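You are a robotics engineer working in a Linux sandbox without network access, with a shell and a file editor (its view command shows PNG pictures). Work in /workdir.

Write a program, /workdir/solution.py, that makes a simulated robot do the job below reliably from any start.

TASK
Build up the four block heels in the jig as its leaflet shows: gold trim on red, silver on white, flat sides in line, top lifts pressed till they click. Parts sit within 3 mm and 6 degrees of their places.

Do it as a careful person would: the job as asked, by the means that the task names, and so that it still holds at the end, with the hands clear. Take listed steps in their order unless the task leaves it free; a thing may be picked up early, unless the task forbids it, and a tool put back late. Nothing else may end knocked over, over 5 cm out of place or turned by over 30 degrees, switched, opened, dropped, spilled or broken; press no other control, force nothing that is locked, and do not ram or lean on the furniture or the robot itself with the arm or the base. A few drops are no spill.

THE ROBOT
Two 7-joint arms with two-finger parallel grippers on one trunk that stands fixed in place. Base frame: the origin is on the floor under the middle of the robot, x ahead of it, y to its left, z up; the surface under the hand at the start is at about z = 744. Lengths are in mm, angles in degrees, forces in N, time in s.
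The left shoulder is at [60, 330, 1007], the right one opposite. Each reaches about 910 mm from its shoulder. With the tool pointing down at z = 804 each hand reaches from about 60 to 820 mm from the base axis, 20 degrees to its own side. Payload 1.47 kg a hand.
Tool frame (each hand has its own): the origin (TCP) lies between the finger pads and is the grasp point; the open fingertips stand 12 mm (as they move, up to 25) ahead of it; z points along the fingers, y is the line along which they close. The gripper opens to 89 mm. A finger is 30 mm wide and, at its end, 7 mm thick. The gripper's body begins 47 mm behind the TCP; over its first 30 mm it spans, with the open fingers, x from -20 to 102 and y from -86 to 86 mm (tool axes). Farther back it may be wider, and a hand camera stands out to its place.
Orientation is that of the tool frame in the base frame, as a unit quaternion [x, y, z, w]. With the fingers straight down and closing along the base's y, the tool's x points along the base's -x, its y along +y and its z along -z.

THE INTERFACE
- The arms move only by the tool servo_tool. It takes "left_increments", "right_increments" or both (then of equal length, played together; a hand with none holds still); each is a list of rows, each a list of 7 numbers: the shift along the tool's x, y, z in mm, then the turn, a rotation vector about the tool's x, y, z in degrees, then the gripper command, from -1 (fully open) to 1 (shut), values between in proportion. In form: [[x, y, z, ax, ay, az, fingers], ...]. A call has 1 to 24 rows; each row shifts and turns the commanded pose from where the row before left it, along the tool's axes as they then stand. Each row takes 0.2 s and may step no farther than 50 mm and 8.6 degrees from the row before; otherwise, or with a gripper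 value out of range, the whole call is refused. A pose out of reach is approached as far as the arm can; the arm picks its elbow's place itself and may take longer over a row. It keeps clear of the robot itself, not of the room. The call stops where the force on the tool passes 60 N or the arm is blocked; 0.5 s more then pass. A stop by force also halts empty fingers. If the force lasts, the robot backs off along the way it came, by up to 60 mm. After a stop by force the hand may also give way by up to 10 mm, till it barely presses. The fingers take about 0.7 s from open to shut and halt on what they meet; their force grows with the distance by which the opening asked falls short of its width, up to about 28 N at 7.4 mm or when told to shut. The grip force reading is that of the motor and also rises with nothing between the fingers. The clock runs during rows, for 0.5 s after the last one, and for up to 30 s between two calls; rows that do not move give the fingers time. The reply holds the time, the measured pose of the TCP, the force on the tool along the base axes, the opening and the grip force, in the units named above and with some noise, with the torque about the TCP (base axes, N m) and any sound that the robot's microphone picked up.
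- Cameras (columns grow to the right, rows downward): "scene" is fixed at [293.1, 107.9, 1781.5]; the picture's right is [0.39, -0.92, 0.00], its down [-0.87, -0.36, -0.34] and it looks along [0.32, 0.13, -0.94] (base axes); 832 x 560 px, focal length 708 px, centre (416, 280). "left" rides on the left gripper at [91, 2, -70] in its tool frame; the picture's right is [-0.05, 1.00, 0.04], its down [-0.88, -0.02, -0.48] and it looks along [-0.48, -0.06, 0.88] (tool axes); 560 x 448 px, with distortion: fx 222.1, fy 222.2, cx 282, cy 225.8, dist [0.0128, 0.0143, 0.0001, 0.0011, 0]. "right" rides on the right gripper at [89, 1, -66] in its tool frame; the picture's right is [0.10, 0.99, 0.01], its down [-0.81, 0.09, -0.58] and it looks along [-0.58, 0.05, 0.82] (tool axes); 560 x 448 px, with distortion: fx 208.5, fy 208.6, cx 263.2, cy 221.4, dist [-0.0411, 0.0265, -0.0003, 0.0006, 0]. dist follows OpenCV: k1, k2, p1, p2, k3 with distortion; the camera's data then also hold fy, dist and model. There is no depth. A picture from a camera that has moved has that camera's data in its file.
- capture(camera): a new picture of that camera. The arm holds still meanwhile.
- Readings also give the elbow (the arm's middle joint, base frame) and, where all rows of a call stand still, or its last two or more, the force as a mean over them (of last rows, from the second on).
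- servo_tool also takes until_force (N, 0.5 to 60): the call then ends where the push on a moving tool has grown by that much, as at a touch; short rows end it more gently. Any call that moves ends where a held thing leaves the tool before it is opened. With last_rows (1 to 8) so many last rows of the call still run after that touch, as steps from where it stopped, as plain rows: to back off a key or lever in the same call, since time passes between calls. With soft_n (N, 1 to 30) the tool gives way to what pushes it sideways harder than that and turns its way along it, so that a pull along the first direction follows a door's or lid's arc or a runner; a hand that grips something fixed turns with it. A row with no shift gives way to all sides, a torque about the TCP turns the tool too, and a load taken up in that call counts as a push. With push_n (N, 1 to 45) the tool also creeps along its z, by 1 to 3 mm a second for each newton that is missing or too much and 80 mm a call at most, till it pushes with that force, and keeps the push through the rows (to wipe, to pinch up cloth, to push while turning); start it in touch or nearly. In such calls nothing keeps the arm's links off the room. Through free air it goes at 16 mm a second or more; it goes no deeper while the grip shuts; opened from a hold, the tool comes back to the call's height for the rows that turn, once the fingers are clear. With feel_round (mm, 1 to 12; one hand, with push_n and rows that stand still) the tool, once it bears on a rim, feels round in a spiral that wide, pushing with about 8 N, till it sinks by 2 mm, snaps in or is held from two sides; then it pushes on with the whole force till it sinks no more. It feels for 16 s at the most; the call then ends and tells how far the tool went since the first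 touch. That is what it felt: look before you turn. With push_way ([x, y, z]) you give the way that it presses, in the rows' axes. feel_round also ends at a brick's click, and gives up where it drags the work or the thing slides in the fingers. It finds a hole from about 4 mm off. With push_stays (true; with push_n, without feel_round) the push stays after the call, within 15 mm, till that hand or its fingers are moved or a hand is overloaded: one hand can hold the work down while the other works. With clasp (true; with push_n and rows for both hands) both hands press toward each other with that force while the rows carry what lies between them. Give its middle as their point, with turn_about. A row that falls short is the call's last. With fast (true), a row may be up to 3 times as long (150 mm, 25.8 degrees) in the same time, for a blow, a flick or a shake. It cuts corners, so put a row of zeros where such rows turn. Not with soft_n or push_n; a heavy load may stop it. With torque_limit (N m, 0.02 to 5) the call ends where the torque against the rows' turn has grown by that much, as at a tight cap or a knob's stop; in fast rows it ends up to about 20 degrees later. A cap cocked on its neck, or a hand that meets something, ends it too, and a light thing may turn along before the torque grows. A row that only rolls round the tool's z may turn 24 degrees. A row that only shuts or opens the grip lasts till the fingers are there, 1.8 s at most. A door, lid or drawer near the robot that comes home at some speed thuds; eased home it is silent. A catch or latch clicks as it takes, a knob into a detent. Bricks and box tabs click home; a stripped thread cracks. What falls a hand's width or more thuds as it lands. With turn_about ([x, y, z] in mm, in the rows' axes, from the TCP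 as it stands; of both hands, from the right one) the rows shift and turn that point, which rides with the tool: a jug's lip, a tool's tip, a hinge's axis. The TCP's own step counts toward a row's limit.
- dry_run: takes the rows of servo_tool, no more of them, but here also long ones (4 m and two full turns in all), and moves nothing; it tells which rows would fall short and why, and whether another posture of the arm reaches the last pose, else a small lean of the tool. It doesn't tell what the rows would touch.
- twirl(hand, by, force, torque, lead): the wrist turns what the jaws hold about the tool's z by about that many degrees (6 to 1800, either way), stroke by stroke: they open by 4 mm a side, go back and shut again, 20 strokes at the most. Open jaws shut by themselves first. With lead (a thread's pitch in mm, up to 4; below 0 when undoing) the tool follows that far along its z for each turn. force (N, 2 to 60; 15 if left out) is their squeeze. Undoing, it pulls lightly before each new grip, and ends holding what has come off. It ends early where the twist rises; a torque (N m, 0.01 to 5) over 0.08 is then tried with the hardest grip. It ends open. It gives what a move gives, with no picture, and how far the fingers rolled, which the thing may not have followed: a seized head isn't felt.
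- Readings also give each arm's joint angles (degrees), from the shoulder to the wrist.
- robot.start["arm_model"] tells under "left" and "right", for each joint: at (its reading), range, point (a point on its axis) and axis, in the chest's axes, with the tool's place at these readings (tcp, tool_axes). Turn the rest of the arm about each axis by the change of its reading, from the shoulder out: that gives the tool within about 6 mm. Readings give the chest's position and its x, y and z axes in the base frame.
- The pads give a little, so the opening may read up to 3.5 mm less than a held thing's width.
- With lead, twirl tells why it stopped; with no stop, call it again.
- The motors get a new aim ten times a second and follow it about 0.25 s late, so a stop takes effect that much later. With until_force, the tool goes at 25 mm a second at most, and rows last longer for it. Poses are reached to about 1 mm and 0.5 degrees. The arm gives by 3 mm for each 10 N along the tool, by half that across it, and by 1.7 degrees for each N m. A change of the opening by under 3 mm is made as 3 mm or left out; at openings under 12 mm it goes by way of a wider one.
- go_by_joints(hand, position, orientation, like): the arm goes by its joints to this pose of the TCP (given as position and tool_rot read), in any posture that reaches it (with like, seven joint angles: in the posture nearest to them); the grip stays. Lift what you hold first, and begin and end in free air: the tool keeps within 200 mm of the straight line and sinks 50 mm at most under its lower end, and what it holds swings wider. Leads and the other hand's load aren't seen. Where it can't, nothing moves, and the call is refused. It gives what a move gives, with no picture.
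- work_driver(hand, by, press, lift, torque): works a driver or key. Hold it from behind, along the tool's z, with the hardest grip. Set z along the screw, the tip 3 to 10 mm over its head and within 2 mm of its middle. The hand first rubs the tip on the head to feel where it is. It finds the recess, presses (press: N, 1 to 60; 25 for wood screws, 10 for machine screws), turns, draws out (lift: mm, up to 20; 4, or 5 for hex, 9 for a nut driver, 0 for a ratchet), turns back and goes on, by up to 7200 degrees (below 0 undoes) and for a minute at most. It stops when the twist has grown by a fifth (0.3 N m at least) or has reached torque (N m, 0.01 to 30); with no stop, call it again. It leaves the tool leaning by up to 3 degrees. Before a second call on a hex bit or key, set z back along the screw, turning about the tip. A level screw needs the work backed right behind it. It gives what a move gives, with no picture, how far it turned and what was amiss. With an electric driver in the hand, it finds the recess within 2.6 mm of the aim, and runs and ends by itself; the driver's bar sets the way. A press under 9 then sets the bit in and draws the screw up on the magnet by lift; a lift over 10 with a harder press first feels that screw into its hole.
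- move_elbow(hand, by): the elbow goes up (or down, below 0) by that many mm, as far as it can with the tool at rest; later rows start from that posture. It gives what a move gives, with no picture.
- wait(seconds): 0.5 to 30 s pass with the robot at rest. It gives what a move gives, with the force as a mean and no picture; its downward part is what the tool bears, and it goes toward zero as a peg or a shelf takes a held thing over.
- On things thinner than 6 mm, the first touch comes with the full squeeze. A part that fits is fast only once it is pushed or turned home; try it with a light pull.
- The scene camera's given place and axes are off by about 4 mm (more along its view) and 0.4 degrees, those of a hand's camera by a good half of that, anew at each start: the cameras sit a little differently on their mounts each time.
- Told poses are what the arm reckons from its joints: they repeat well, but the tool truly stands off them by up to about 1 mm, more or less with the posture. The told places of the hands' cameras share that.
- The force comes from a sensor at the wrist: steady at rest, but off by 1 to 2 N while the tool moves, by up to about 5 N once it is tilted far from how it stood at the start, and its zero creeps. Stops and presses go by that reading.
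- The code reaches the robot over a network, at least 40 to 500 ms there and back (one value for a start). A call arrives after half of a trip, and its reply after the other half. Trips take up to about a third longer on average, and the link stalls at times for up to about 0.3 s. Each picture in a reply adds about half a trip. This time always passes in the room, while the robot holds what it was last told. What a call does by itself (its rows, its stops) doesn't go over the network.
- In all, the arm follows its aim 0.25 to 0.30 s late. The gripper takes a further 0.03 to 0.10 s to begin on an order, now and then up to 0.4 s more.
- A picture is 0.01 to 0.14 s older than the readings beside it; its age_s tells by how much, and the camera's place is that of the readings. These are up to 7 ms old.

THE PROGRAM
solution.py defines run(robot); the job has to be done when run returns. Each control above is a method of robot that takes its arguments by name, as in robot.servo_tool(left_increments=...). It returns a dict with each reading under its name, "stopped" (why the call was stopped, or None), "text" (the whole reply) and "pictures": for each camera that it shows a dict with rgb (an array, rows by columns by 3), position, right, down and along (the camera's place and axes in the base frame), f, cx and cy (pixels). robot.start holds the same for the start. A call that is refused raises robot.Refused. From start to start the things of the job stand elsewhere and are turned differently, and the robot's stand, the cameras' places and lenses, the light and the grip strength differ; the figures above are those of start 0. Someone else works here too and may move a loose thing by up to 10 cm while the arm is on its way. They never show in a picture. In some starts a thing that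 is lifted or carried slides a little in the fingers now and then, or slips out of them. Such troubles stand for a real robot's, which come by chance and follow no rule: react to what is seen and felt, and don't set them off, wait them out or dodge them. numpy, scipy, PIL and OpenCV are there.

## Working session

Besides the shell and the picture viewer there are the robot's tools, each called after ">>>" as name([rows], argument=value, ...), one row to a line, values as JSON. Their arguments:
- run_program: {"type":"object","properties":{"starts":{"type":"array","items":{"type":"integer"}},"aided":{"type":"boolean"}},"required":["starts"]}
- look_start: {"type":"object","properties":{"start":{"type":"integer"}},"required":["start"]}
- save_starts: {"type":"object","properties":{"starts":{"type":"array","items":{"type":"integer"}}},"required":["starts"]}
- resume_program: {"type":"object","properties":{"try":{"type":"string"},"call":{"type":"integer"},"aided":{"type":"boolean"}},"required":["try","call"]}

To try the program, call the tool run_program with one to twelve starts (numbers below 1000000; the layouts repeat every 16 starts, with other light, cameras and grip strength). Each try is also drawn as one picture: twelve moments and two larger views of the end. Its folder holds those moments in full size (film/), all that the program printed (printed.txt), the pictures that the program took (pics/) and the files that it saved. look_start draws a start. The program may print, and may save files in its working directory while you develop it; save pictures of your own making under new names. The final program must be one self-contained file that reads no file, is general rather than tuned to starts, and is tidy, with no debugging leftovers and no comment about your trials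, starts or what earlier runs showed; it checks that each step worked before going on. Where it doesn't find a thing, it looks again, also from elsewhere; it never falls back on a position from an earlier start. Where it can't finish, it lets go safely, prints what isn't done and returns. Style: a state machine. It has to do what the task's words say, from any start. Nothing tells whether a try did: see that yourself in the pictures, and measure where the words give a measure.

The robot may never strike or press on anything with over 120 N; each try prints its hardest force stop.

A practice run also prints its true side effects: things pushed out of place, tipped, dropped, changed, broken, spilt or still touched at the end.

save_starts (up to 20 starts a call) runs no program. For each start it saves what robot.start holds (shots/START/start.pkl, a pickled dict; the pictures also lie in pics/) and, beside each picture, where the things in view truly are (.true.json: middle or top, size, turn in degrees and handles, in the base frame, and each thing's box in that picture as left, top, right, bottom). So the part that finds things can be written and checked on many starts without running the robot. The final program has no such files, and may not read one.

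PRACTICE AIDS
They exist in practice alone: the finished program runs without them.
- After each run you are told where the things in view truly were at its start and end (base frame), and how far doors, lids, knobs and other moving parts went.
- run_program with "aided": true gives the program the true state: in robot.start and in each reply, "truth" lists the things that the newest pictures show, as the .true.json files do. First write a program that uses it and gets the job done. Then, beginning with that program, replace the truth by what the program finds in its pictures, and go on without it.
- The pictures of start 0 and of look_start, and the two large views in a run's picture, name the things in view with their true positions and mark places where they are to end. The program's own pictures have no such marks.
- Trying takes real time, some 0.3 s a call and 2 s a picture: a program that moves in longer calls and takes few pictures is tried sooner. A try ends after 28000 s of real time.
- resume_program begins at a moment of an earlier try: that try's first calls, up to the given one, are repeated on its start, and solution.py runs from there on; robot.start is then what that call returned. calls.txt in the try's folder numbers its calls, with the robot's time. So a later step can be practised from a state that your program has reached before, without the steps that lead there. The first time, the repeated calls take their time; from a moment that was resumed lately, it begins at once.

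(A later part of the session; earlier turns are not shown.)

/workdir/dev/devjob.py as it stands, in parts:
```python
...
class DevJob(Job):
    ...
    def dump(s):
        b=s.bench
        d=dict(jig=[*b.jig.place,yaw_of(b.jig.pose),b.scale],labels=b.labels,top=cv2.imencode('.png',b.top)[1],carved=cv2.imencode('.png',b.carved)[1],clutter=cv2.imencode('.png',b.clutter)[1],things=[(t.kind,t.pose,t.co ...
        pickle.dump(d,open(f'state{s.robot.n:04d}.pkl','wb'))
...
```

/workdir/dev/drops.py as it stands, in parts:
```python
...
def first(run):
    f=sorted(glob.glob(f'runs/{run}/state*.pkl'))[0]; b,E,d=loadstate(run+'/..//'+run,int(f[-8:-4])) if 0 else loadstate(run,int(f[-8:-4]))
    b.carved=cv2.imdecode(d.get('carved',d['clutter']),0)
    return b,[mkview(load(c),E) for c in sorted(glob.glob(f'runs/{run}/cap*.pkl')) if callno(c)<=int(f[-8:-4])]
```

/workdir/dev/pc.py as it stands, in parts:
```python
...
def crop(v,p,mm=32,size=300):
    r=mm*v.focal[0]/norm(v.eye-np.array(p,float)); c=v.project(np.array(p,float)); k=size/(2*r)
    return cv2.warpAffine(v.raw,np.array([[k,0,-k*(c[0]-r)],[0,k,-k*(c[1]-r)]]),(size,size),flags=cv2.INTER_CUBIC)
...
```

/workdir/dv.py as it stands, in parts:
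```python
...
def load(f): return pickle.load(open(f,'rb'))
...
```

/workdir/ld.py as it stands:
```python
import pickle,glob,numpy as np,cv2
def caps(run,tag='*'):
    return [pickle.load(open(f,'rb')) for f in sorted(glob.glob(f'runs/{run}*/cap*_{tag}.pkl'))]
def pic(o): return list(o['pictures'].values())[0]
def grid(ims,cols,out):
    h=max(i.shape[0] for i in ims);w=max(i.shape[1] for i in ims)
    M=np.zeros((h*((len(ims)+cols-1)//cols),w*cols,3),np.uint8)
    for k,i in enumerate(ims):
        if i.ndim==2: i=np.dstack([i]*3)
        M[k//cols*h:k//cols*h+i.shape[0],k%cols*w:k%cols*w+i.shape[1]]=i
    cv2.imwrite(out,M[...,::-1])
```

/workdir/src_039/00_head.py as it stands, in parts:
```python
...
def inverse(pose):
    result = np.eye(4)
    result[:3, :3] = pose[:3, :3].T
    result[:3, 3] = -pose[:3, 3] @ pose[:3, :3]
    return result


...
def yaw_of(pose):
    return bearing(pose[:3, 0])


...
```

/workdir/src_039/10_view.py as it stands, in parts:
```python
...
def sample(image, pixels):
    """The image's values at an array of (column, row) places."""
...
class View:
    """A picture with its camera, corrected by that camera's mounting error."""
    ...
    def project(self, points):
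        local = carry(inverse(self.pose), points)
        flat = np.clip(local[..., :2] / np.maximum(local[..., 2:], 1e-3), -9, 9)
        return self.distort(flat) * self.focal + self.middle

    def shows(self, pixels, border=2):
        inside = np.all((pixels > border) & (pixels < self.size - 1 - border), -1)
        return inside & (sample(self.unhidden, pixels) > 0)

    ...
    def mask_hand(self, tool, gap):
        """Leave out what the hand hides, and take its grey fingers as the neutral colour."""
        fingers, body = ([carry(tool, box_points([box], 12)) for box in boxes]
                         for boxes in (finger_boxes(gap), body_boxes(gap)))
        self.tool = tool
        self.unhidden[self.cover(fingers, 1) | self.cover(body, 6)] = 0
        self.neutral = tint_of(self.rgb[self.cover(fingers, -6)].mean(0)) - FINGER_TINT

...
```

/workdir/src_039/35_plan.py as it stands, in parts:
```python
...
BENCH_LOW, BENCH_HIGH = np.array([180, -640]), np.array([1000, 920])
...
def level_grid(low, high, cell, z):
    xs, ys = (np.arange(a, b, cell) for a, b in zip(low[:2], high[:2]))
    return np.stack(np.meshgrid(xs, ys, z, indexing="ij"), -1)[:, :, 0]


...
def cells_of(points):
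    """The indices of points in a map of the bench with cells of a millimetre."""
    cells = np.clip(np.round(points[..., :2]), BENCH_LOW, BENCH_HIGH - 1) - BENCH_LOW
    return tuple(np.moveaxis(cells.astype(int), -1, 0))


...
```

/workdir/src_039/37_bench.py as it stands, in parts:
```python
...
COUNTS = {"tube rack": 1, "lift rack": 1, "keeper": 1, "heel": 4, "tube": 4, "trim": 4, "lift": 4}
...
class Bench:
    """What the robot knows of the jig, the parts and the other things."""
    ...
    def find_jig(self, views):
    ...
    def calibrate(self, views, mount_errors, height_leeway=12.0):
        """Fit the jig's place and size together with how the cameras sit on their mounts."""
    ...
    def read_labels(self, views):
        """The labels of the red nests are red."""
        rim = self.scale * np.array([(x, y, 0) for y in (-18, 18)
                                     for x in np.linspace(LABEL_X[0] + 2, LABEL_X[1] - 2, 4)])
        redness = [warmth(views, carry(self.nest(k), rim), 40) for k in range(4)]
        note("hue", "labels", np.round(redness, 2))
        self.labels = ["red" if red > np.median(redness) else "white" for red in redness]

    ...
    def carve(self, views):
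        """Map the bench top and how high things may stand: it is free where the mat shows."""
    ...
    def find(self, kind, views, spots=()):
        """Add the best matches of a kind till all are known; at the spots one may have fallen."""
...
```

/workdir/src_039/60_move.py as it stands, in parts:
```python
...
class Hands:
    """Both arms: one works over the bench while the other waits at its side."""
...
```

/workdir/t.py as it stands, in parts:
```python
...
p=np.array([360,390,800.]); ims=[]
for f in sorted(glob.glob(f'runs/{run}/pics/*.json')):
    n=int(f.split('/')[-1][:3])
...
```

View /workdir/v/a.png

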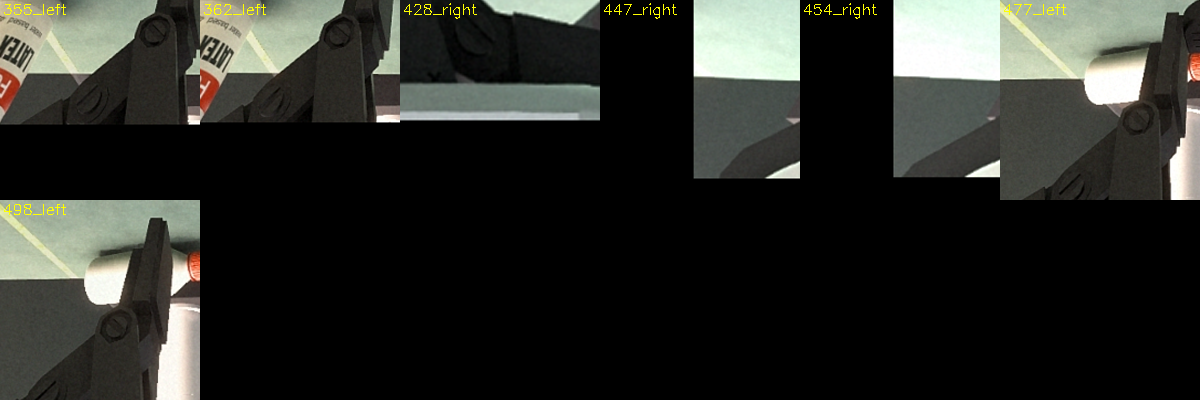

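```bash
cd /workdir && cat src/15_hand.py; sed -n 1,175p src/40_arm.py; sed -n 1,175p src/37_bench.py
```

```text
# --------------------------------------------------------- the hand's bulk

FULL_GAP = 88.8
FINGER_HALF_WIDTH = 15.0
FINGER_TINT = np.float32([0.0, 0.06])


def tip_reach(gap):
    """How far the fingertips stand ahead of the TCP at an opening."""
    return float(np.interp(gap, (0, 17, 33.6, 44.4, 55.7, 66.5, 78, FULL_GAP),
                           (25.0, 25.2, 24.7, 23.7, 22.1, 19.8, 16.6, 12.2)))


def finger_boxes(gap):
    """The (x, y, z) ranges that the fingers fill, in the tool's frame."""
    tip, pad = tip_reach(gap), gap / 2
    one = [((-15.5, 15.5), (pad, pad + 7), (tip - 15, tip)),
           ((-16, 16), (pad, pad + 9.5), (tip - 42, tip - 15))]
    return one + [(x, (-y[1], -y[0]), z) for x, y, z in one]


def body_boxes(gap):
    tip, pad = tip_reach(gap), gap / 2
    one = [((-18, 18), (pad + 1, pad + 22), (tip - 58, tip - 40)),
           ((-18, 18), (pad + 5, min(pad + 50, 87)), (-88, tip - 56))]
    return one + [(x, (-y[1], -y[0]), z) for x, y, z in one] + [
        ((-22, 22), (-54, 54), (-77, -47)), ((-58, 34), (-58, 58), (-130, -77)),
        ((-44, 44), (-66, 66), (-165, -130))]


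def box_points(boxes, spacing):
    """Points spread over the surfaces of boxes."""
    clouds = []
    for box in boxes:
        lines = [np.linspace(low, high, 2 + int((high - low) / spacing)) for low, high in box]
        cloud = np.stack(np.meshgrid(*lines), -1).reshape(-1, 3)
        clouds.append(cloud[np.any(np.isclose(cloud[:, :, None], box), (1, 2))])
    return np.vstack(clouds)


@functools.lru_cache(None)
def hand_points(gap, camera):
    """Points all over the hand, with its camera and the camera's stalk."""
    x, y, z = camera
    outrigger = [((x - 22, x + 24), (y - 22, y + 22), (z - 34, z + 14)),
                 ((30, x + 20), (-16, 16), (-165, z - 20)), ((-46, 46), (-46, 46), (-240, -165))]
    return np.vstack([box_points(finger_boxes(gap), 6), box_points(body_boxes(gap)[:4], 15),
                      box_points(body_boxes(gap)[4:] + outrigger, 25)])


# ------------------------------------------------------------------- arms

TOOL_DOWN = np.diag([1.0, -1.0, -1.0, 1.0])
LEAST_HOLD = 4.0
WIDEST_SWING = 70, 90, 180, 90, 110, 90, 150
WRIST_ROLLS = np.radians(np.arange(-110, 111))
WRIST_SIDES = np.column_stack([np.cos(WRIST_ROLLS), np.sin(WRIST_ROLLS)])
BALL = unit(box_points([((-1, 1),) * 3], 0.7))
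FOREARM_BALLS = (0, 75), (110, 58), (220, 62)


class Arm:
    """One arm with its gripper and camera; readings is shared by both arms."""

    def __init__(self, robot, side, readings):
        self.robot, self.side, self.readings = robot, side, readings
        self.model = robot.start["arm_model"][side]
        self.chest = np.array(robot.start["chest position"])
        points, axes, tool = self.chain(np.zeros(7))
        self.shoulder, self.sense = points[1], np.sign(axes[0][2])
        self.upper_arm, self.forearm = (points[3] - points[1])[::2], (points[5] - points[3])[::2]
        self.wrist_offset, self.hand_length = np.abs(place_of(tool) - points[5])[::2]
        self.mount_error = np.zeros(6)
        self.camera = inverse(self.pose) @ View(robot.start["pictures"][side], np.zeros(6)).pose
        self.aim, self.grip, self.tare = self.pose, -1.0, np.zeros(3)
        self.hold, self.clicks = None, 0

    @property
    def pose(self):
        pose = shift(*self.readings[self.side + "_position"])
        pose[:3, :3] = Rotation.from_quat(self.readings[self.side + "_tool_rot"]).as_matrix()
        return pose

    @property
    def gap(self):
        return self.readings[self.side + "_finger_gap"]

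    @property
    def holding(self):
        return self.hold is not None and self.gap > LEAST_HOLD

    @property
    def force(self):
        return self.readings[self.side + "_force"] - self.tare

    @property
    def joints(self):
        return np.array(self.readings[self.side + "_joint angles"])

    def chain(self, joints):
        """The joints' points and axes, and the tool's pose, at these joint angles."""
        motion, points, axes = shift(*self.chest), [], []
        for angle, at, point, axis in zip(joints, *map(self.model.get, ("at", "point", "axis"))):
            points.append(carry(motion, point))
            axes.append(motion[:3, :3] @ axis)
            pivot = shift(*point)
            motion = motion @ pivot @ turn(unit(axis) * (angle - at)) @ inverse(pivot)
        tool = shift(*self.model["tcp"])
        tool[:3, :3] = np.transpose(self.model["tool_axes"])
        return np.array(points), np.array(axes), motion @ tool

    def posture(self, pose):
        """Elbow-up joint angles for a pose, and how much farther the arm could stretch.

        The wrist lies beside the tool's axis, on the side where its hinge fits the forearm.
        """
        down = pose[:3, 2]
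        neck = place_of(pose) - self.hand_length * down - self.shoulder
        ahead = unit(np.cross(down, (-neck[1], neck[0], 0)))
        left = np.cross(ahead, down)
        outward, hinge = WRIST_SIDES @ (ahead, left), WRIST_SIDES @ (left, -ahead)
        x, y, z = (neck - self.wrist_offset * outward).T
        span, swing = np.sqrt(x * x + y * y + z * z), np.arctan2(y, x)
        upper, fore = norm(self.upper_arm), norm(self.forearm)
        near, far = (np.arccos(np.clip((a * a + span * span - b * b) / (2 * a * span), -1, 1))
                     for a, b in ((upper, fore), (fore, upper)))
        shoulder = np.arccos(z / span) - near - math.atan2(*self.upper_arm)
        pitch = np.arccos(z / span) + far - math.atan2(*self.forearm)
        along = np.column_stack([np.sin(pitch) * np.cos(swing), np.sin(pitch) * np.sin(swing),
                                 np.cos(pitch)])
        misfit = np.abs((along * hinge).sum(1))
        k = np.argmin(misfit + 0.1 * np.abs(WRIST_ROLLS))
        across = np.array([-math.sin(swing[k]), math.cos(swing[k]), 0])
        joints = np.degrees([swing[k], shoulder[k], 0, pitch[k] - shoulder[k],
                             math.atan2(np.cross(across, hinge[k]) @ along[k], across @ hinge[k]),
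                             math.atan2(along[k] @ outward[k], along[k] @ down),
                             math.atan2(-outward[k] @ pose[:3, 1], outward[k] @ pose[:3, 0])])
        joints[::2] *= self.sense
        return joints, upper + fore - span[k] if misfit[k] < 0.07 else -1.0

    def reaches(self, pose, spare=14):
        joints, stretch = self.posture(pose)
        return (stretch > spare and joints[0] < 74 and joints[3] < 160 and -30 < joints[5] < 150
                and abs(joints[4]) < (100 if joints[5] > 14 else 45) and abs(joints[6]) < 168)

    def bulk(self, pose, gap):
        """Points all over the hand, the wrist and the forearm with the tool at a pose."""
        points, axes, _ = self.chain(self.posture(pose)[0])
        back = axes[4] * np.sign(axes[4] @ (points[3] - points[5]))
        hand = hand_points(round(gap), tuple(place_of(self.camera)))
        return np.vstack([carry(pose, hand)] + [points[5] + length * back + radius * BALL
                                                for length, radius in FOREARM_BALLS])

    def azimuth(self, point):
        return bearing(point[:2] - self.shoulder[:2])

    def call(self, control, **arguments):
        reply = getattr(self.robot, control)(**arguments)
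        self.readings.update(reply)
        self.clicks += bool(re.search("heard:.*(snap|click)", reply["text"]))
        return reply

    def rows(self, rows, **options):
        rows = [[*map(float, row), self.grip] for row in rows]
        return self.call("servo_tool", **{self.side + "_increments": rows}, **options)

    def swing(self, pose, joints, halvings=3):
        """Go to a pose and a posture by the joints; a wide or refused swing is halved."""
        if np.all(np.abs(joints - self.joints) < WIDEST_SWING) or not halvings:
            try:
                return self.swing_once(pose, joints)
            except self.robot.Refused as refusal:
                if not halvings:
                    raise Trouble(f"the {self.side} arm finds no way") from refusal
        middle = (self.joints + joints) / 2
        self.swing(self.chain(middle)[2], middle, halvings - 1)
        return self.swing(pose, joints, halvings - 1)

    def swing_once(self, pose, joints):
        reply = self.call("go_by_joints", hand=self.side, position=place_of(pose).tolist(),
                          orientation=Rotation.from_matrix(pose[:3, :3]).as_quat().tolist(),
                          like=joints.tolist())
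        if reply["stopped"] or norm(place_of(self.pose - pose)) > 8:
            self.aim = self.pose
            raise Trouble(f"the {self.side} arm was stopped on its way: {reply['stopped']}")
        self.aim, self.tare = pose, self.tare + self.force

    def slide(self, pose, stride=30.0, pause=0, **options):
        """Go to a pose along a straight line; returns the last reply."""
        start = self.aim
        way, twist = place_of(pose) - place_of(start), turn_of(inverse(start) @ pose)
        count = max(1, math.ceil(norm(way) / stride), math.ceil(norm(twist) / 7))
        rows = [[*(way / count) @ (start @ turn(twist * k / count))[:3, :3], *twist / count]
                for k in range(count)] + [[0] * 6] * pause
        self.aim = pose
        for first in range(0, len(rows), 24):
            reply = self.rows(rows[first:first + 24], **options)
            if reply["stopped"]:
                gone = (place_of(self.pose) - place_of(start)) @ unit(way)
                self.aim = moved_to(start, place_of(start) + gone * unit(way))
                if norm(twist) > 0.5 or norm(place_of(self.aim) - place_of(self.pose)) > 3:
                    self.aim = self.pose
                break
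        return reply

    def nudge(self, way, **options):
        return self.slide(shift(*way) @ self.aim, **options)

    def close_in(self, pose, heights):
        """Come down to a pose by stages, making up for each miss; False if it meets something."""
        for height in heights:
            if self.slide(shift(z=height) @ pose, 4, until_force=5)["stopped"]:
                return False
            miss, twist = place_of(self.pose - self.aim), turn_of(inverse(self.aim) @ self.pose)
            self.aim = shift(*miss[:2] / 2) @ self.aim @ turn(twist / 2)
        return True

    def sink_to(self, z, stride=1.5):
        """Go straight down to a height, or till the tool touches."""
        self.nudge(Z * (z - self.aim[2, 3]), stride=stride, until_force=4)

    def press(self, force):
        """Press straight down till it clicks or the force is reached.


# ------------------------------------------------------ what is on the bench

SURE_SCORE, SURE_SHARE, SEEN_SHARE = 0.34, 0.64, 0.52
COUNTS = {"tube rack": 1, "lift rack": 1, "keeper": 1, "heel": 4, "tube": 4, "trim": 4, "lift": 4}
TRIM_FOR = {"red": "gold", "white": "silver"}
STEADY_TILTS = {"heel": (0, HEEL_SIDE_TILT, 180), "tube": (0, 90), "trim": (0, 90),
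                "lift": (90, 180)}
ASKEW_TILTS = {"heel": range(10, 180, 20), "tube": (8, 25, 45, 65, 80), "trim": range(10, 90, 17),
               "lift": range(10, 180, 20)}


def clarity(kind):
    """How clearly a kind of part shows its edges; the tubes mirror what is round them."""
    return 0.72 if kind == "tube" else 1.0


def blue(view):
    return np.float32(view.blueness > 0.3)


def warmth(views, points, percent):
    """How red or golden the warmest few of some points are in most of the best views."""
    return -np.median([np.percentile(sample(view.blueness, view.project(points)), percent)
                       for view in best_views(views, points.mean(0), 5)])


class Bench:
    """What the robot knows of the jig, the parts and the other things."""

    def __init__(self):
        self.scale, self.level = 1.0, ROUGH_LEVEL
        self.jig, self.labels, self.things, self.doubts = None, [], [], []
        self.top = np.ones(BENCH_HIGH - BENCH_LOW, np.uint8)
        self.carved = self.clutter = self.top * TALLEST
        self.usual_oddities = 0.0

    def all_of(self, kind):
        return [thing for thing in self.things if thing.kind == kind]

    def lacks(self, kind):
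        return len(self.all_of(kind)) < COUNTS[kind]

    def relief(self, without=None):
        things = [thing for thing in self.things if thing is not without]
        return Relief(np.maximum(self.clutter, heights_of(things, self.level)), self.level)

    def screens(self, thing):
        """The bodies that may hide some of a thing."""
        low, high = thing.corners.min(0) - (50, 50, -1), thing.corners.max(0) + 50
        return [other.body for other in self.things if other is not thing
                and np.all((other.corners.max(0) > low) & (other.corners.min(0) < high))]

    def overlaps(self, thing):
        """Whether a thing would reach well into a known one."""
        edges = thing.shape.edges[:, 0]
        core = carry(thing.pose, (edges + edges.mean(0)) / 2)
        return any(shape.holds(carry(inverse(pose), core)).mean() > 0.1
                   for shape, pose in self.screens(thing))

    def nest(self, number):
        return self.jig.pose @ shift(y=(1.5 - number) * NEST_PITCH * self.scale)

    # The jig.

    def set_jig(self, values):
        self.scale, self.level = values[4], values[2] - JIG_THICKNESS * values[4]
        self.jig = Thing("jig", self.scale, upright(values[:3], values[3]))
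        self.things = [self.jig]

    def find_jig(self, views):
        grid = level_grid(BENCH_LOW, BENCH_HIGH, 4, self.level + JIG_THICKNESS / 2)
        grey = blend(views, grid, lambda view: (1 - view.mat) * (np.abs(view.blueness) < 0.35))
        offsets = np.vstack([offsets_within(15, 2.5) + Z * z for z in range(-20, 25, 4)])
        found = []
        for plate, scale in itertools.product(oblongs(grey, grid, 350, 110, 2),
                                              np.arange(0.9, 1.16, 0.05)):
            near = best_views(views, place_of(plate), 3)
            poses = [plate @ turn(Z * yaw) @ shift(6) for yaw in (-2, 0, 2, 178, 180, 182)]
            if len(near) > 1:
                score, pose = search(near, SHAPES["jig"].scaled(scale), poses, offsets)[0]
                found.append((score, [*place_of(pose), yaw_of(pose), scale]))
        if not found or max(found)[0] < 0.28:
            raise Trouble("the jig is not in sight")
        self.set_jig(max(found)[1])

    def calibrate(self, views, mount_errors, height_leeway=12.0):
        """Fit the jig's place and size together with how the cameras sit on their mounts."""
        def sightings(values):
            self.set_jig(values)
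            for error, part in zip(mount_errors, values[5:].reshape(-1, 6)):
                error[:] = part
            return [(view, *self.jig.body) for view in views]

        adjust(sightings, [*self.jig.place, yaw_of(self.jig.pose), self.scale,
                           *np.ravel(mount_errors)],
               [6, 6, height_leeway, 1, 0.03] + [2, 2, 3, 0.25, 0.25, 0.25] * 2,
               (7, 5, 4, 3, 2, 2))

    def read_labels(self, views):
        """The labels of the red nests are red."""
        rim = self.scale * np.array([(x, y, 0) for y in (-18, 18)
                                     for x in np.linspace(LABEL_X[0] + 2, LABEL_X[1] - 2, 4)])
        redness = [warmth(views, carry(self.nest(k), rim), 40) for k in range(4)]
        note("hue", "labels", np.round(redness, 2))
        self.labels = ["red" if red > np.median(redness) else "white" for red in redness]

    # The other things.

    def carve(self, views):
        """Map the bench top and how high things may stand: it is free where the mat shows."""
        grid = level_grid(BENCH_LOW + 1.5, BENCH_HIGH, 4, self.level)
        heights = np.full(grid.shape[:2], TALLEST, np.uint8)
        for height in (0, 1, 6, 12, 18, 25, 32, 40, 50, 60, 75, 90, 110, 130, 150, 175, 200):
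            points, shown, bare = grid[heights == TALLEST] + Z * height, 0, 0
            for view in views:
                pixels = view.project(points)
                shown = shown + view.shows(pixels)
                bare = bare + (view.shows(pixels) & (sample(view.mat, pixels) > 0))
            free = (bare > 1) | ((bare > 0) & (shown < 4) & (height > 0))
            heights[heights == TALLEST] = np.where(free, height, TALLEST)
        self.carved = np.kron(heights, np.ones((4, 4), np.uint8))
        mat = cv2.findNonZero(grown(np.uint8(self.carved == 0), -10))
        if mat is None:
            raise Trouble("the bench is not in sight")
        self.top = cv2.fillConvexPoly(np.zeros_like(self.carved), cv2.convexHull(mat), 1)
        self.map_clutter()

    def map_clutter(self):
        """Map what else stands there: wide things are leaning leaflets, slim ones bottles."""
        heights = self.carved
        heights[(self.top == 0) | (grown(heights_of(self.things, self.level), 5) > 0)] = 0
        leaflets = grown(grown(np.uint8(heights > 40), -50), 75) > 0
        slopes = np.where(leaflets, 2 * np.cumsum(leaflets & (heights > 0), 0), BOTTLE_HEIGHT)
        tall = grown(grown(np.uint8((heights > 100) & ~leaflets), -6), 26)
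        heights = grown(grown(np.uint8(np.minimum(heights, slopes)), -9), 11)
        self.clutter = np.maximum(heights, tall * BOTTLE_HEIGHT)

    def oddities(self, views):
        """A map of the edges that no known thing accounts for, with cells of 4 mm."""
        bodies = [carry(thing.pose, body) for thing in self.things[1:]
                  for body in thing.shape.bodies]

        @functools.cache
        def odd_edges(view):
            edges = (view.edge_maps.max(0) > 181) | (view.edge_maps.min(0) < 75)
            odd = 255 * np.uint8(edges & ~view.cover(bodies, 3))
            for pixel in edge_pixels(view, *self.jig.body)[1]:
                cv2.circle(odd, np.round(pixel).astype(int), 4, 0, -1)
            return cv2.GaussianBlur(odd, (0, 0), 3)

        grids = [level_grid(BENCH_LOW, BENCH_HIGH, 4, self.level + z) for z in (6, 20, 34, 48)]
        maps = [blend(views, grid, odd_edges, lambda odd: cv2.blur(odd, (3, 3))) for grid in grids]
        odd = cv2.GaussianBlur(np.max(maps, 0) / 255, (0, 0), 1.8)
        return np.maximum(odd - 0.5 * ring(odd, 10)[-2], 0) * self.top[cells_of(grids[0])]

    def odd_spots(self, views, point, span):
        """The places round a point where most has changed since the first survey."""
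        grid = level_grid(BENCH_LOW, BENCH_HIGH, 4, self.level)
        nearness = 1 / (1 + ((grid - point)[..., :2] ** 2).sum(2) / span ** 2)
        change = np.float32((self.oddities(views) - 0.8 * self.usual_oddities) * nearness)
        return [grid[at] for at in peaks(change, 5 + span / 60, 5, 0.03)]

    # The parts.

    def match(self, kind, views, poses, reach, askew=False):
        """The score and the thing that fit the pictures best near some poses, if any does."""
        thing = Thing(kind, self.scale, poses[0])
        views, screens = best_views(views, thing.place, 5), self.screens(thing)
        if len(views) < 2:
            return None
        rocking = 8 if askew else 3 if kind == "lift" else 0.1
        leeway = 3, 3, 2 if askew else 0.5, rocking, rocking, 10
        if askew and kind != "tube":
```

```bash
cd /workdir && sed -n 1,200p src/35_plan.py | grep -n "" | sed -n '1,20p;55,125p' | cut -d: -f2-; grep -n "def picture" -A14 src/40_arm.py; grep -n "map_clutter" src/*.py; cat dev/drops.py; sed -n 1,25p dev/plantest2.py; python3 -c "
import json;print(json.load(open('runs/039_start125/pics/467_left.json')))"
```

```text
# ------------------------------------------------- the bench seen from above

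BENCH_LOW, BENCH_HIGH = np.array([180, -640]), np.array([1000, 920])
ROUGH_LEVEL, TALLEST, BOTTLE_HEIGHT = 744.0, 250, 190


def level_grid(low, high, cell, z):
    xs, ys = (np.arange(a, b, cell) for a, b in zip(low[:2], high[:2]))
    return np.stack(np.meshgrid(xs, ys, z, indexing="ij"), -1)[:, :, 0]


def offsets_within(reach, step):
    grid = level_grid((-reach, -reach), (reach + step / 2,) * 2, step, 0.0).reshape(-1, 3)
    return grid[np.linalg.norm(grid, axis=1) < reach + step / 2]


def coarseness(view, points):
    """How coarsely a view shows level things at the points; infinite where it does not."""


def blots(blackness):
    """How much each cell of 2 mm looks like the middle of a top lift."""
    blackness = cv2.blur(blackness, (3, 3))
    return np.minimum(ring(blackness, 4)[1], blackness) - ring(blackness, 14)[7]


def peaks(score, apart, count, least):
    """The grid indices of the highest peaks that lie some cells apart."""
    score, found = score.copy(), []
    while len(found) < count and score.max() > least:
        row, column = np.unravel_index(score.argmax(), score.shape)
        found.append((row, column))
        cv2.circle(score, (int(column), int(row)), round(apart), least, -1)
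    return found


def oblongs(image, grid, length, width, count):
    """The poses of the oblongs (long along y) that stand out most from their surroundings."""
    cell = grid[1, 0, 0] - grid[0, 0, 0]
    span = np.arange(-round(0.62 * length / cell), round(0.62 * length / cell) + 1) * cell
    offsets = np.stack(np.meshgrid(span, span, 0, indexing="ij"), -1)[:, :, 0]
    best, turns = np.zeros((2,) + image.shape, np.float32)
    for yaw in range(-90, 90, 2):
        outside = (np.abs(carry(turn(-Z * yaw), offsets))[..., :2] - (width / 2, length / 2)).max(2)
        inner, rim = np.clip(0.5 - outside / cell, 0, 1), 1.0 * (np.abs(outside - 14) < 10)
        score = cv2.filter2D(image, -1, inner / inner.sum() - rim / rim.sum(),
                             borderType=cv2.BORDER_REPLICATE)
        turns[score > best], best = yaw, np.maximum(best, score)
    return [upright(grid[at], turns[at]) for at in peaks(best, 0.4 * length / cell, count, 0.2)]


def cells_of(points):
    """The indices of points in a map of the bench with cells of a millimetre."""
    cells = np.clip(np.round(points[..., :2]), BENCH_LOW, BENCH_HIGH - 1) - BENCH_LOW
    return tuple(np.moveaxis(cells.astype(int), -1, 0))


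def heights_of(things, level):
    """A map of how high the things stand above the bench."""
    heights = np.zeros(BENCH_HIGH - BENCH_LOW, np.uint8)
    for thing in things:
        corners = thing.corners
        feet = level_grid(np.floor(corners.min(0)), corners.max(0), 1, level).reshape(-1, 3)
        tops = thing.shape.exits(*(carry(inverse(thing.pose), feet + Z * z) for z in (0, TALLEST)))
        heights[cells_of(feet)] = np.maximum(heights[cells_of(feet)], np.round(tops * TALLEST))
    return heights


class Relief:
    """What stands on the bench, for telling how much room the hand has."""

    MARGINS = np.array([-1, 0, 1, 2, 3, 5, 8, 12, 18, 26, 36])

    def __init__(self, heights, level):
        self.level = level
        layers = itertools.accumulate(np.diff(self.MARGINS[1:]), grown, initial=heights)
        self.layers = np.stack(list(layers), -1)

    def room(self, points):
        """How far a cloud of points is from anything as high as they are; -1 if inside it."""
        free = self.layers[cells_of(points)] < points[..., 2:] - self.level
        return self.MARGINS[free.all(-2).sum(-1)]
216:    def picture(self):
217-        view = View(self.robot.capture(camera=self.side)["pictures"][self.side], self.mount_error)
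218-        view.mask_hand(view.told @ inverse(self.camera), self.gap)
219-        return view
src/37_bench.py:128:        self.map_clutter()
src/37_bench.py:130:    def map_clutter(self):
src/37_bench.py:325:        self.map_clutter()
from dv import *
N={'tube':'tube','trim':'trim','lift':'lift','heel':'block heel','keep':'keeper'}
def cases(pattern):
    for run in sorted(glob.glob(f'runs/{pattern}*')):
        fs=capfiles(run[5:],'*-drop')
        for k in range(0,len(fs),3):
            o=[load(f) for f in fs[k:k+3]]; tag=fs[k].split('_')[-1][:-9]; kind=tag[:4]
            b,E,d=loadstate(run[5:],callno(fs[k])); vs=[mkview(x,E) for x in o]
            b.carved=cv2.imdecode(d.get('carved',d['clutter']),0)
            T={tuple(t['centre']):t for x in o for t in x['truth'] if N[kind] in t['name']}.values()
            known=[t.place for t in b.all_of(kind)]; p=vs[1].tool[:3,3]+vs[1].tool[:3,2]*170
            T=[t for t in T if all(norm((t['centre']-q)[:2])>9 for q in known)]
            T.sort(key=lambda t:norm((t['centre']-p)[:2]))
            yield run[5:],tag,{'keep':'keeper'}.get(kind,kind),b,vs,p,T
def first(run):
    f=sorted(glob.glob(f'runs/{run}/state*.pkl'))[0]; b,E,d=loadstate(run+'/..//'+run,int(f[-8:-4])) if 0 else loadstate(run,int(f[-8:-4]))
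    b.carved=cv2.imdecode(d.get('carved',d['clutter']),0)
    return b,[mkview(load(c),E) for c in sorted(glob.glob(f'runs/{run}/cap*.pkl')) if callno(c)<=int(f[-8:-4])]
import dv
from dv import *
class R: pass
def arms(run):
    r=R(); r.start=load(f'runs/{run}/start.pkl'); return [Arm(r,s,dict(r.start)) for s in('left','right')]
dv.note=lambda *a: print('   ',*a,end=' ')
def play(b,A,part,seat,name):
    print(name,part.place.round())
    for k in range(6):
        t=time.time(); P=Planner(b,A,part,seat,[]); p=P.best()
        if not p:
            sh=P.shove() if part.kind=='keeper' else None
            print('  NONE',sh and (sh[0].side,[place_of(x).round() for x in sh[1]])); return
        print(p.arm.side,f'g{p.grasp.good_for} c{p.grasp.cost:.1f} t{tilt_of(part.pose):.0f}>{tilt_of(p.goal):.0f} lean {180-tilt_of(part.pose@p.grasp.tool):.0f} {180-tilt_of(p.goal@p.grasp.tool):.0f}',place_of(p.goal).round(),f'{time.time()-t:.1f}s')
        if p.final: return
        part.pose=p.goal
def seat(b,kind,n): return b.jig.pose@shift(PIN_X*b.scale) if kind=='keeper' else b.nest(n)@shift(z=FITS[kind].seat*b.scale)
if __name__=='__main__':
  for run,kind,n,xy in (('019_start9','lift',3,(751,-316)),('019_start10','trim',1,(871,319)),('019_start14','trim',1,(794,516)),('019_start15','lift',2,(893,-186)),('018_start4','keeper',0,(700,0))):
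    b,E,d=loadstate(run); A=arms(run); part=min(b.all_of(kind),key=lambda t:norm(t.place[:2]-xy)); play(b,A,part,seat(b,kind,n),run+kind)
  rng=np.random.default_rng(0); run='018_start11'; A=arms(run)
  for kind,call,tilt,spin in (('lift',400,180,0),('lift',400,180,0),('tube',170,90,0),('tube',170,90,0),('heel',60,97.9,180),('heel',60,97.9,90),('heel',60,180,0),('trim',290,90,180)):
    b,E,d=loadstate(run,call); part=b.all_of(kind)[-1]
    part.pose=upright((*rng.uniform((400,260),(450,330)),b.level),rng.uniform(90,270))@part.shape.grounded(turn(Y*tilt)@turn(Z*spin)); play(b,A,part,seat(b,kind,3),kind)
{'position': [522.8, 46.1, 921.5], 'right': [-0.7753, -0.63, -0.0448], 'down': [-0.6267, 0.7584, 0.1792], 'along': [-0.0788, 0.167, -0.9828], 'f': 239.2, 'cx': 296.1, 'cy': 216.1, 'fy': 238.8, 'dist': [-0.0348, 0.0154, -0.0006, -0.0001, 0], 'model': 'radial', 'age_s': 0.045}
```

>>> save_starts(starts=[125])

```text
shots/125: start.pkl, pics/000_scene.true.json, pics/000_right.true.json, pics/000_left.true.json
```

```bash
cd /workdir; cat > dev/rebuild.py <<'EOF'
import dv
from dv import *
from dev.pc import *
class R: pass
def rebuild(run,start):
    r=R(); r.start=load(f'shots/{start}/start.pkl'); b=Bench(); H=Hands(r,b); A={a.side:a for a in H.arms}; vs=[]
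    for f in [f for f in sorted(glob.glob(f'runs/{run}/pics/*.json')) if '/000_' not in f][:18]:
        a=A[f.split('_')[-1][:-5]]; d=json.load(open(f)); d['rgb']=np.array(Image.open(f[:-4]+'png').convert('RGB'))
        v=View(d,a.mount_error); v.mask_hand(v.told@inverse(a.camera),88.8); vs.append(v)
    E=[a.mount_error for a in H.arms]
    b.find_jig(vs[:10]); b.calibrate(vs[:10],E); b.calibrate(vs,E); b.read_labels(vs)
    m=b.map_clutter; b.map_clutter=lambda:None; b.carve(vs); raw=b.carved.copy(); b.map_clutter=m; m()
    for k in COUNTS: b.find(k,vs)
    del b.map_clutter
    return b,H,vs,raw
if __name__=='__main__':
    b,H,vs,raw=rebuild(*sys.argv[1:])
    pickle.dump(dict(raw=raw,top=b.top,carved=b.carved,clutter=b.clutter,jig=[*b.jig.place,yaw_of(b.jig.pose),b.scale],things=[(t.kind,t.pose,t.colour) for t in b.things[1:]]),open(f'dev/bench{sys.argv[2]}.pkl','wb'))
    ims=[cv2.applyColorMap(m,cv2.COLORMAP_JET)*(0.55+0.45*b.top[...,None]) for m in (raw,b.clutter)]
    cv2.imwrite('v/a.png',np.hstack([cv2.resize(i[::-1,::-1].astype(np.uint8),None,fx=.42,fy=.42,interpolation=cv2.INTER_AREA) for i in ims]))
    print(b.level,len(b.things))
EOF
timeout 500 python3 -m dev.rebuild 039_start125 125; python3 - <<'EOF'
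import json,glob
for f in glob.glob('/workdir/shots/125/pics/*.true.json'):
    j=json.load(open(f)); j=j if isinstance(j,list) else j.get('things',[])
    for t in j:
        if 'glue' in t['name']: print(t)
EOF
```

```text
738.9346163621086 20
```

View /workdir/v/a.png

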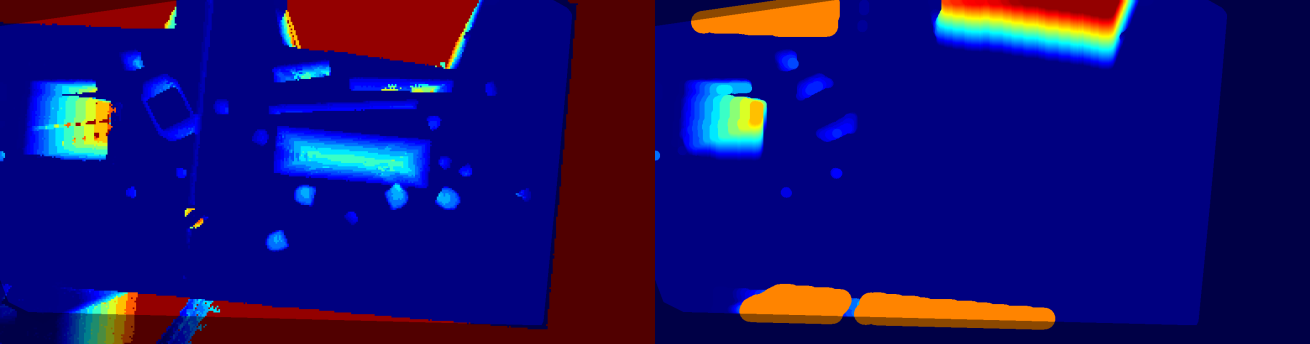

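```bash
cd /workdir; grep -n "def mat" -B1 -A22 src/10_view.py; grep -n "def grown" -A8 src/*.py; cat > t.py <<'EOF'
from dev.rebuild import *
b,H,vs,raw=rebuild('039_start125',125)
p=np.array([483,458,b.level+70]); ims=[];ms=[]
for k,v in enumerate(vs):
    col=np.array([483,458,b.level])+np.outer((0,1,6,12,18,25,32,40,50,60,75,90,110,130,150),Z); px=v.project(col)
    s=''.join('M' if sh and m>0 else '.' if sh else ' ' for sh,m in zip(v.shows(px),sample(v.mat,px))); print(k,repr(s))
    if 'M' in s:
        ims.append(crop(v,p,110,240)); v.raw=v.raw.copy(); v.raw[v.mat>0]=v.raw[v.mat>0]*.4+[0,0,140]; ms.append(crop(v,p,110,240))
cv2.imwrite('v/a.png',np.hstack(ims+ms)[...,::-1])
EOF
python3 t.py
```

```text
135-    @functools.cached_property
136:    def mat_colour(self):
137-        """How green and how bright the bench mat is in this picture."""
138-        green, light = self.greenness[::4, ::4], self.light[::4, ::4]
139-        lit = (self.unhidden[::4, ::4] > 0) & (light > 45) & (light < 215)
140-        chosen = lit & (green >= np.percentile(green[lit], 70))
141-        return np.median(green[chosen]), np.median(light[chosen])
142-
143-    @property
144-    def shade(self):
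145-        """The logarithm of the brightness against the mat's."""
146-        return np.log((self.light + 8) / self.mat_colour[1])
147-
148-    @property
149-    def blackness(self):
150-        """High where it is darker and less green than the mat."""
151-        green = np.clip(self.greenness / self.mat_colour[0], 0, 1)
152-        return -np.maximum(self.shade, -0.8) - 0.7 * green
153-
154-    @functools.cached_property
155:    def mat(self):
156-        """1 where the picture surely shows the bare mat."""
157-        (mat_green, mat_light), light = self.mat_colour, self.light
158-        green = ((self.greenness > max(0.5 * mat_green, 0.09)) & (light > 0.35 * mat_light)
159-                 & (self.rgb.max(2) < 245) & (self.unhidden > 0))
160-        weight = green.astype(np.float32) + 1e-3
161-        usual = cv2.blur(light * weight, (91, 91)) / cv2.blur(weight, (91, 91))
162-        patches = ndimage.label(green & (light > 0.45 * usual) & (light < 1.25 * usual))[0]
163-        return np.uint8((patches > 0) & (np.bincount(patches.ravel())[patches] > 500))
src/10_view.py:17:def grown(image, cells):
src/10_view.py-18-    """The image with its high places widened, or narrowed if cells is below zero."""
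src/10_view.py-19-    disc = cv2.getStructuringElement(cv2.MORPH_ELLIPSE, (2 * abs(int(cells)) + 1,) * 2)
src/10_view.py-20-    return cv2.dilate(image, disc) if cells > 0 else cv2.erode(image, disc)
src/10_view.py-21-
src/10_view.py-22-
src/10_view.py-23-def tint_of(rgb):
src/10_view.py-24-    """A colour without its brightness: the logarithms of green to red and of green to blue."""
src/10_view.py-25-    level = np.log(np.asarray(rgb, np.float32) + 4)
0 'MMM..M.........'Traceback (most recent call last):
  File "/workdir/t.py", line 8, in <module>
    ims.append(crop(v,p,110,240)); v.raw=v.raw.copy(); v.raw[v.mat>0]=v.raw[v.mat>0]*.4+[0,0,140]; ms.append(crop(v,p,110,240))
               ~~~~^^^^^^^^^^^^^
  File "/workdir/dev/pc.py", line 9, in crop
    return cv2.warpAffine(v.raw,np.array([[k,0,-k*(c[0]-r)],[0,k,-k*(c[1]-r)]]),(size,size),flags=cv2.INTER_CUBIC)
                          ^^^^^
AttributeError: 'View' object has no attribute 'raw'
```

View /workdir/v/a.png

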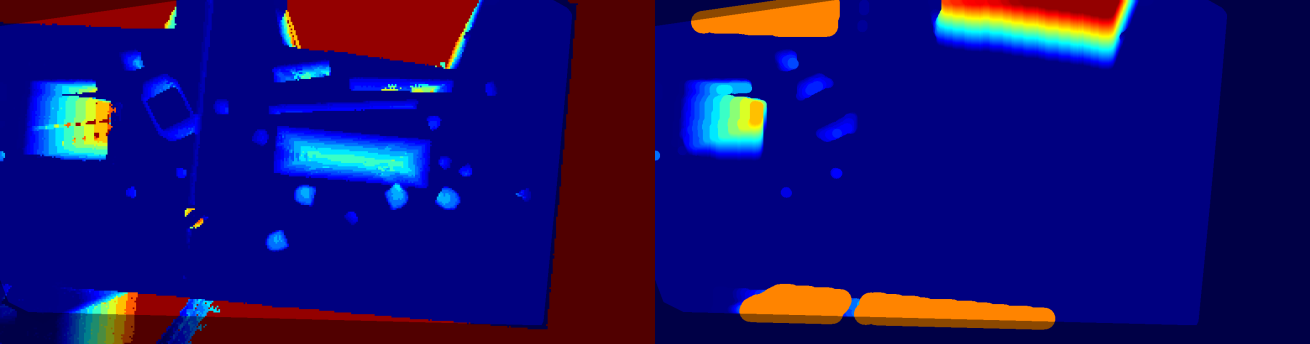

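```bash
cd /workdir && sed -i 's/v=View(d,a.mount_error);/v=View(d,a.mount_error); v.raw=d["rgb"];/' dev/rebuild.py && sed -i 's/np.hstack(ims+ms)/np.vstack([np.hstack(ims),np.hstack(ms)])/' t.py && python3 t.py
```

```text
0 'MMM..M.........'
1 '               '
2 '...............'
3 '...............'
4 '...............'
5 '.............. '
6 '               '
7 '               '
8 '               '
9 '               '
10 '......         '
11 '               '
12 '               '
13 '               '
14 '               '
15 '               '
16 'MMMMMMMM.M     '
17 '               '
```

View /workdir/v/a.png

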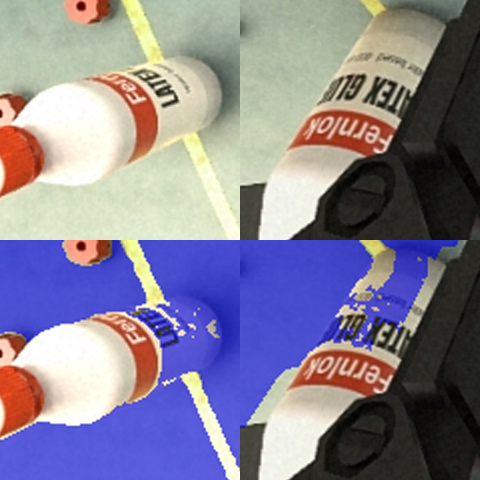

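>>> save_starts(starts=[100,101,102,103,104,105,106,107,108,109,110,111,112,113,114,115,116,117,118,119])

```text
shots/100: start.pkl, pics/000_scene.true.json, pics/000_right.true.json, pics/000_left.true.json
shots/101: start.pkl, pics/000_scene.true.json, pics/000_right.true.json, pics/000_left.true.json
shots/102: start.pkl, pics/000_scene.true.json, pics/000_right.true.json, pics/000_left.true.json
shots/103: start.pkl, pics/000_scene.true.json, pics/000_right.true.json, pics/000_left.true.json
shots/104: start.pkl, pics/000_scene.true.json, pics/000_right.true.json, pics/000_left.true.json
shots/105: start.pkl, pics/000_scene.true.json, pics/000_right.true.json, pics/000_left.true.json
shots/106: start.pkl, pics/000_scene.true.json, pics/000_right.true.json, pics/000_left.true.json
shots/107: start.pkl, pics/000_scene.true.json, pics/000_right.true.json, pics/000_left.true.json
shots/108: start.pkl, pics/000_scene.true.json, pics/000_right.true.json, pics/000_left.true.json
shots/109: start.pkl, pics/000_scene.true.json, pics/000_right.true.json, pics/000_left.true.json
shots/110: start.pkl, pics/000_scene.true.json, pics/000_right.true.json, pics/000_left.true.json
shots/111: start.pkl, pics/000_scene.true.json, pics/000_right.true.json, pics/000_left.true.json
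shots/112: start.pkl, pics/000_scene.true.json, pics/000_right.true.json, pics/000_left.true.json
shots/113: start.pkl, pics/000_scene.true.json, pics/000_right.true.json, pics/000_left.true.json
shots/114: start.pkl, pics/000_scene.true.json, pics/000_right.true.json, pics/000_left.true.json
shots/115: start.pkl, pics/000_scene.true.json, pics/000_right.true.json, pics/000_left.true.json
shots/116: start.pkl, pics/000_scene.true.json, pics/000_right.true.json, pics/000_left.true.json
shots/117: start.pkl, pics/000_scene.true.json, pics/000_right.true.json, pics/000_left.true.json
shots/118: start.pkl, pics/000_scene.true.json, pics/000_right.true.json, pics/000_left.true.json
shots/119: start.pkl, pics/000_scene.true.json, pics/000_right.true.json, pics/000_left.true.json
```

>>> save_starts(starts=[120,121,122,123,124,126,127,128,129,130,131,132,133])

```text
shots/120: start.pkl, pics/000_scene.true.json, pics/000_right.true.json, pics/000_left.true.json
shots/121: start.pkl, pics/000_scene.true.json, pics/000_right.true.json, pics/000_left.true.json
shots/122: start.pkl, pics/000_scene.true.json, pics/000_right.true.json, pics/000_left.true.json
shots/123: start.pkl, pics/000_scene.true.json, pics/000_right.true.json, pics/000_left.true.json
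shots/124: start.pkl, pics/000_scene.true.json, pics/000_right.true.json, pics/000_left.true.json
shots/126: start.pkl, pics/000_scene.true.json, pics/000_right.true.json, pics/000_left.true.json
shots/127: start.pkl, pics/000_scene.true.json, pics/000_right.true.json, pics/000_left.true.json
shots/128: start.pkl, pics/000_scene.true.json, pics/000_right.true.json, pics/000_left.true.json
shots/129: start.pkl, pics/000_scene.true.json, pics/000_right.true.json, pics/000_left.true.json
shots/130: start.pkl, pics/000_scene.true.json, pics/000_right.true.json, pics/000_left.true.json
shots/131: start.pkl, pics/000_scene.true.json, pics/000_right.true.json, pics/000_left.true.json
shots/132: start.pkl, pics/000_scene.true.json, pics/000_right.true.json, pics/000_left.true.json
shots/133: start.pkl, pics/000_scene.true.json, pics/000_right.true.json, pics/000_left.true.json
```

```bash
cd /workdir && df -h . | tail -1; mkdir -p dev/votes_ && cat > dev/votes.py <<'EOF'
import os,zlib
from dev.rebuild import *
from dev.drops import first
HS=(0, 1, 6, 12, 18, 25, 32, 40, 50, 60, 75, 90, 110, 130, 150, 175, 200)
if __name__=='__main__':
  for run in sys.argv[1:]:
    if os.path.exists(f'dev/votes_/{run}.z'): continue
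    try:
        if glob.glob(f'runs/{run}/state*.pkl'):
            b,vs=first(run); T={}
            for f in sorted(glob.glob(f'runs/{run}/cap*.pkl'))[:18]:
                for t in load(f).get('truth',[]):
                    if 'bottle' in t['name']: T[t['name']]=t
        else: b,H,vs,raw=rebuild(run,int(run.split('start')[1])); T=None
    except Exception as e: print(run,'!',repr(e)); continue
    grid=level_grid(BENCH_LOW+1.5,BENCH_HIGH,4,b.level); S=np.zeros((2,len(HS))+grid.shape[:2],np.uint8); S10=None
    for i,v in enumerate(vs):
        if i==10: S10=S.copy()
        for k,h in enumerate(HS):
            px=v.project(grid+Z*h); sh=v.shows(px); S[0,k]+=sh; S[1,k]+=sh&(sample(v.mat,px)>0)
    open(f'dev/votes_/{run}.z','wb').write(zlib.compress(pickle.dumps(dict(S=S,S10=S10,T=T,jig=[*b.jig.place,yaw_of(b.jig.pose),b.scale],things=[(t.kind,t.pose,t.colour) for t in b.things[1:]],clutter=b.clutter))))
    print(run,len(vs),T and [(t['centre'],int(b.clutter[cells_of(np.array(t['centre']))])) for t in T.values()],flush=True)
EOF
ls runs | grep -E '^(02[4-7]|03[35])' | xargs -P2 -n6 python3 -m dev.votes | sort | sed -e 's/\.0//g' -e 's/_start/:/' -e 's/ 18 / /' | tr '\n' ';'
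```

```text
/dev/vda        252G   15G   67G  18% /
024:10 {};024:13 {};024:14 {};024:31 {};025:18 {};025:19 {};025:23 {};025:24 {};025:47 {};026:16 {};026:21 {};026:22 {};026:27 {};026:28 {};026:33 {};026:36 {};026:41 [([354, 535, 832], 190)];026:42 {};026:45 [([485, 450, 826], 190)];027:50 {};027:51 {};027:52 {};027:53 {};027:54 {};027:55 [([396, -459, 819], 190)];033:56 {};033:57 {};033:58 {};033:59 {};035:101 {};035:107 {};035:108 {};035:62 {};035:63 {};035:64 {};035:65 {};035:66 {};035:67 {};035:72 {};
```

```bash
cd /workdir && ls runs | grep -E '^03[489]' | xargs -P2 -n6 python3 -m dev.votes | grep -c None
```

```text
Still running in the background as job /tmp/bash_jobs.1000/acabac6eea18 (pid 14622).
```

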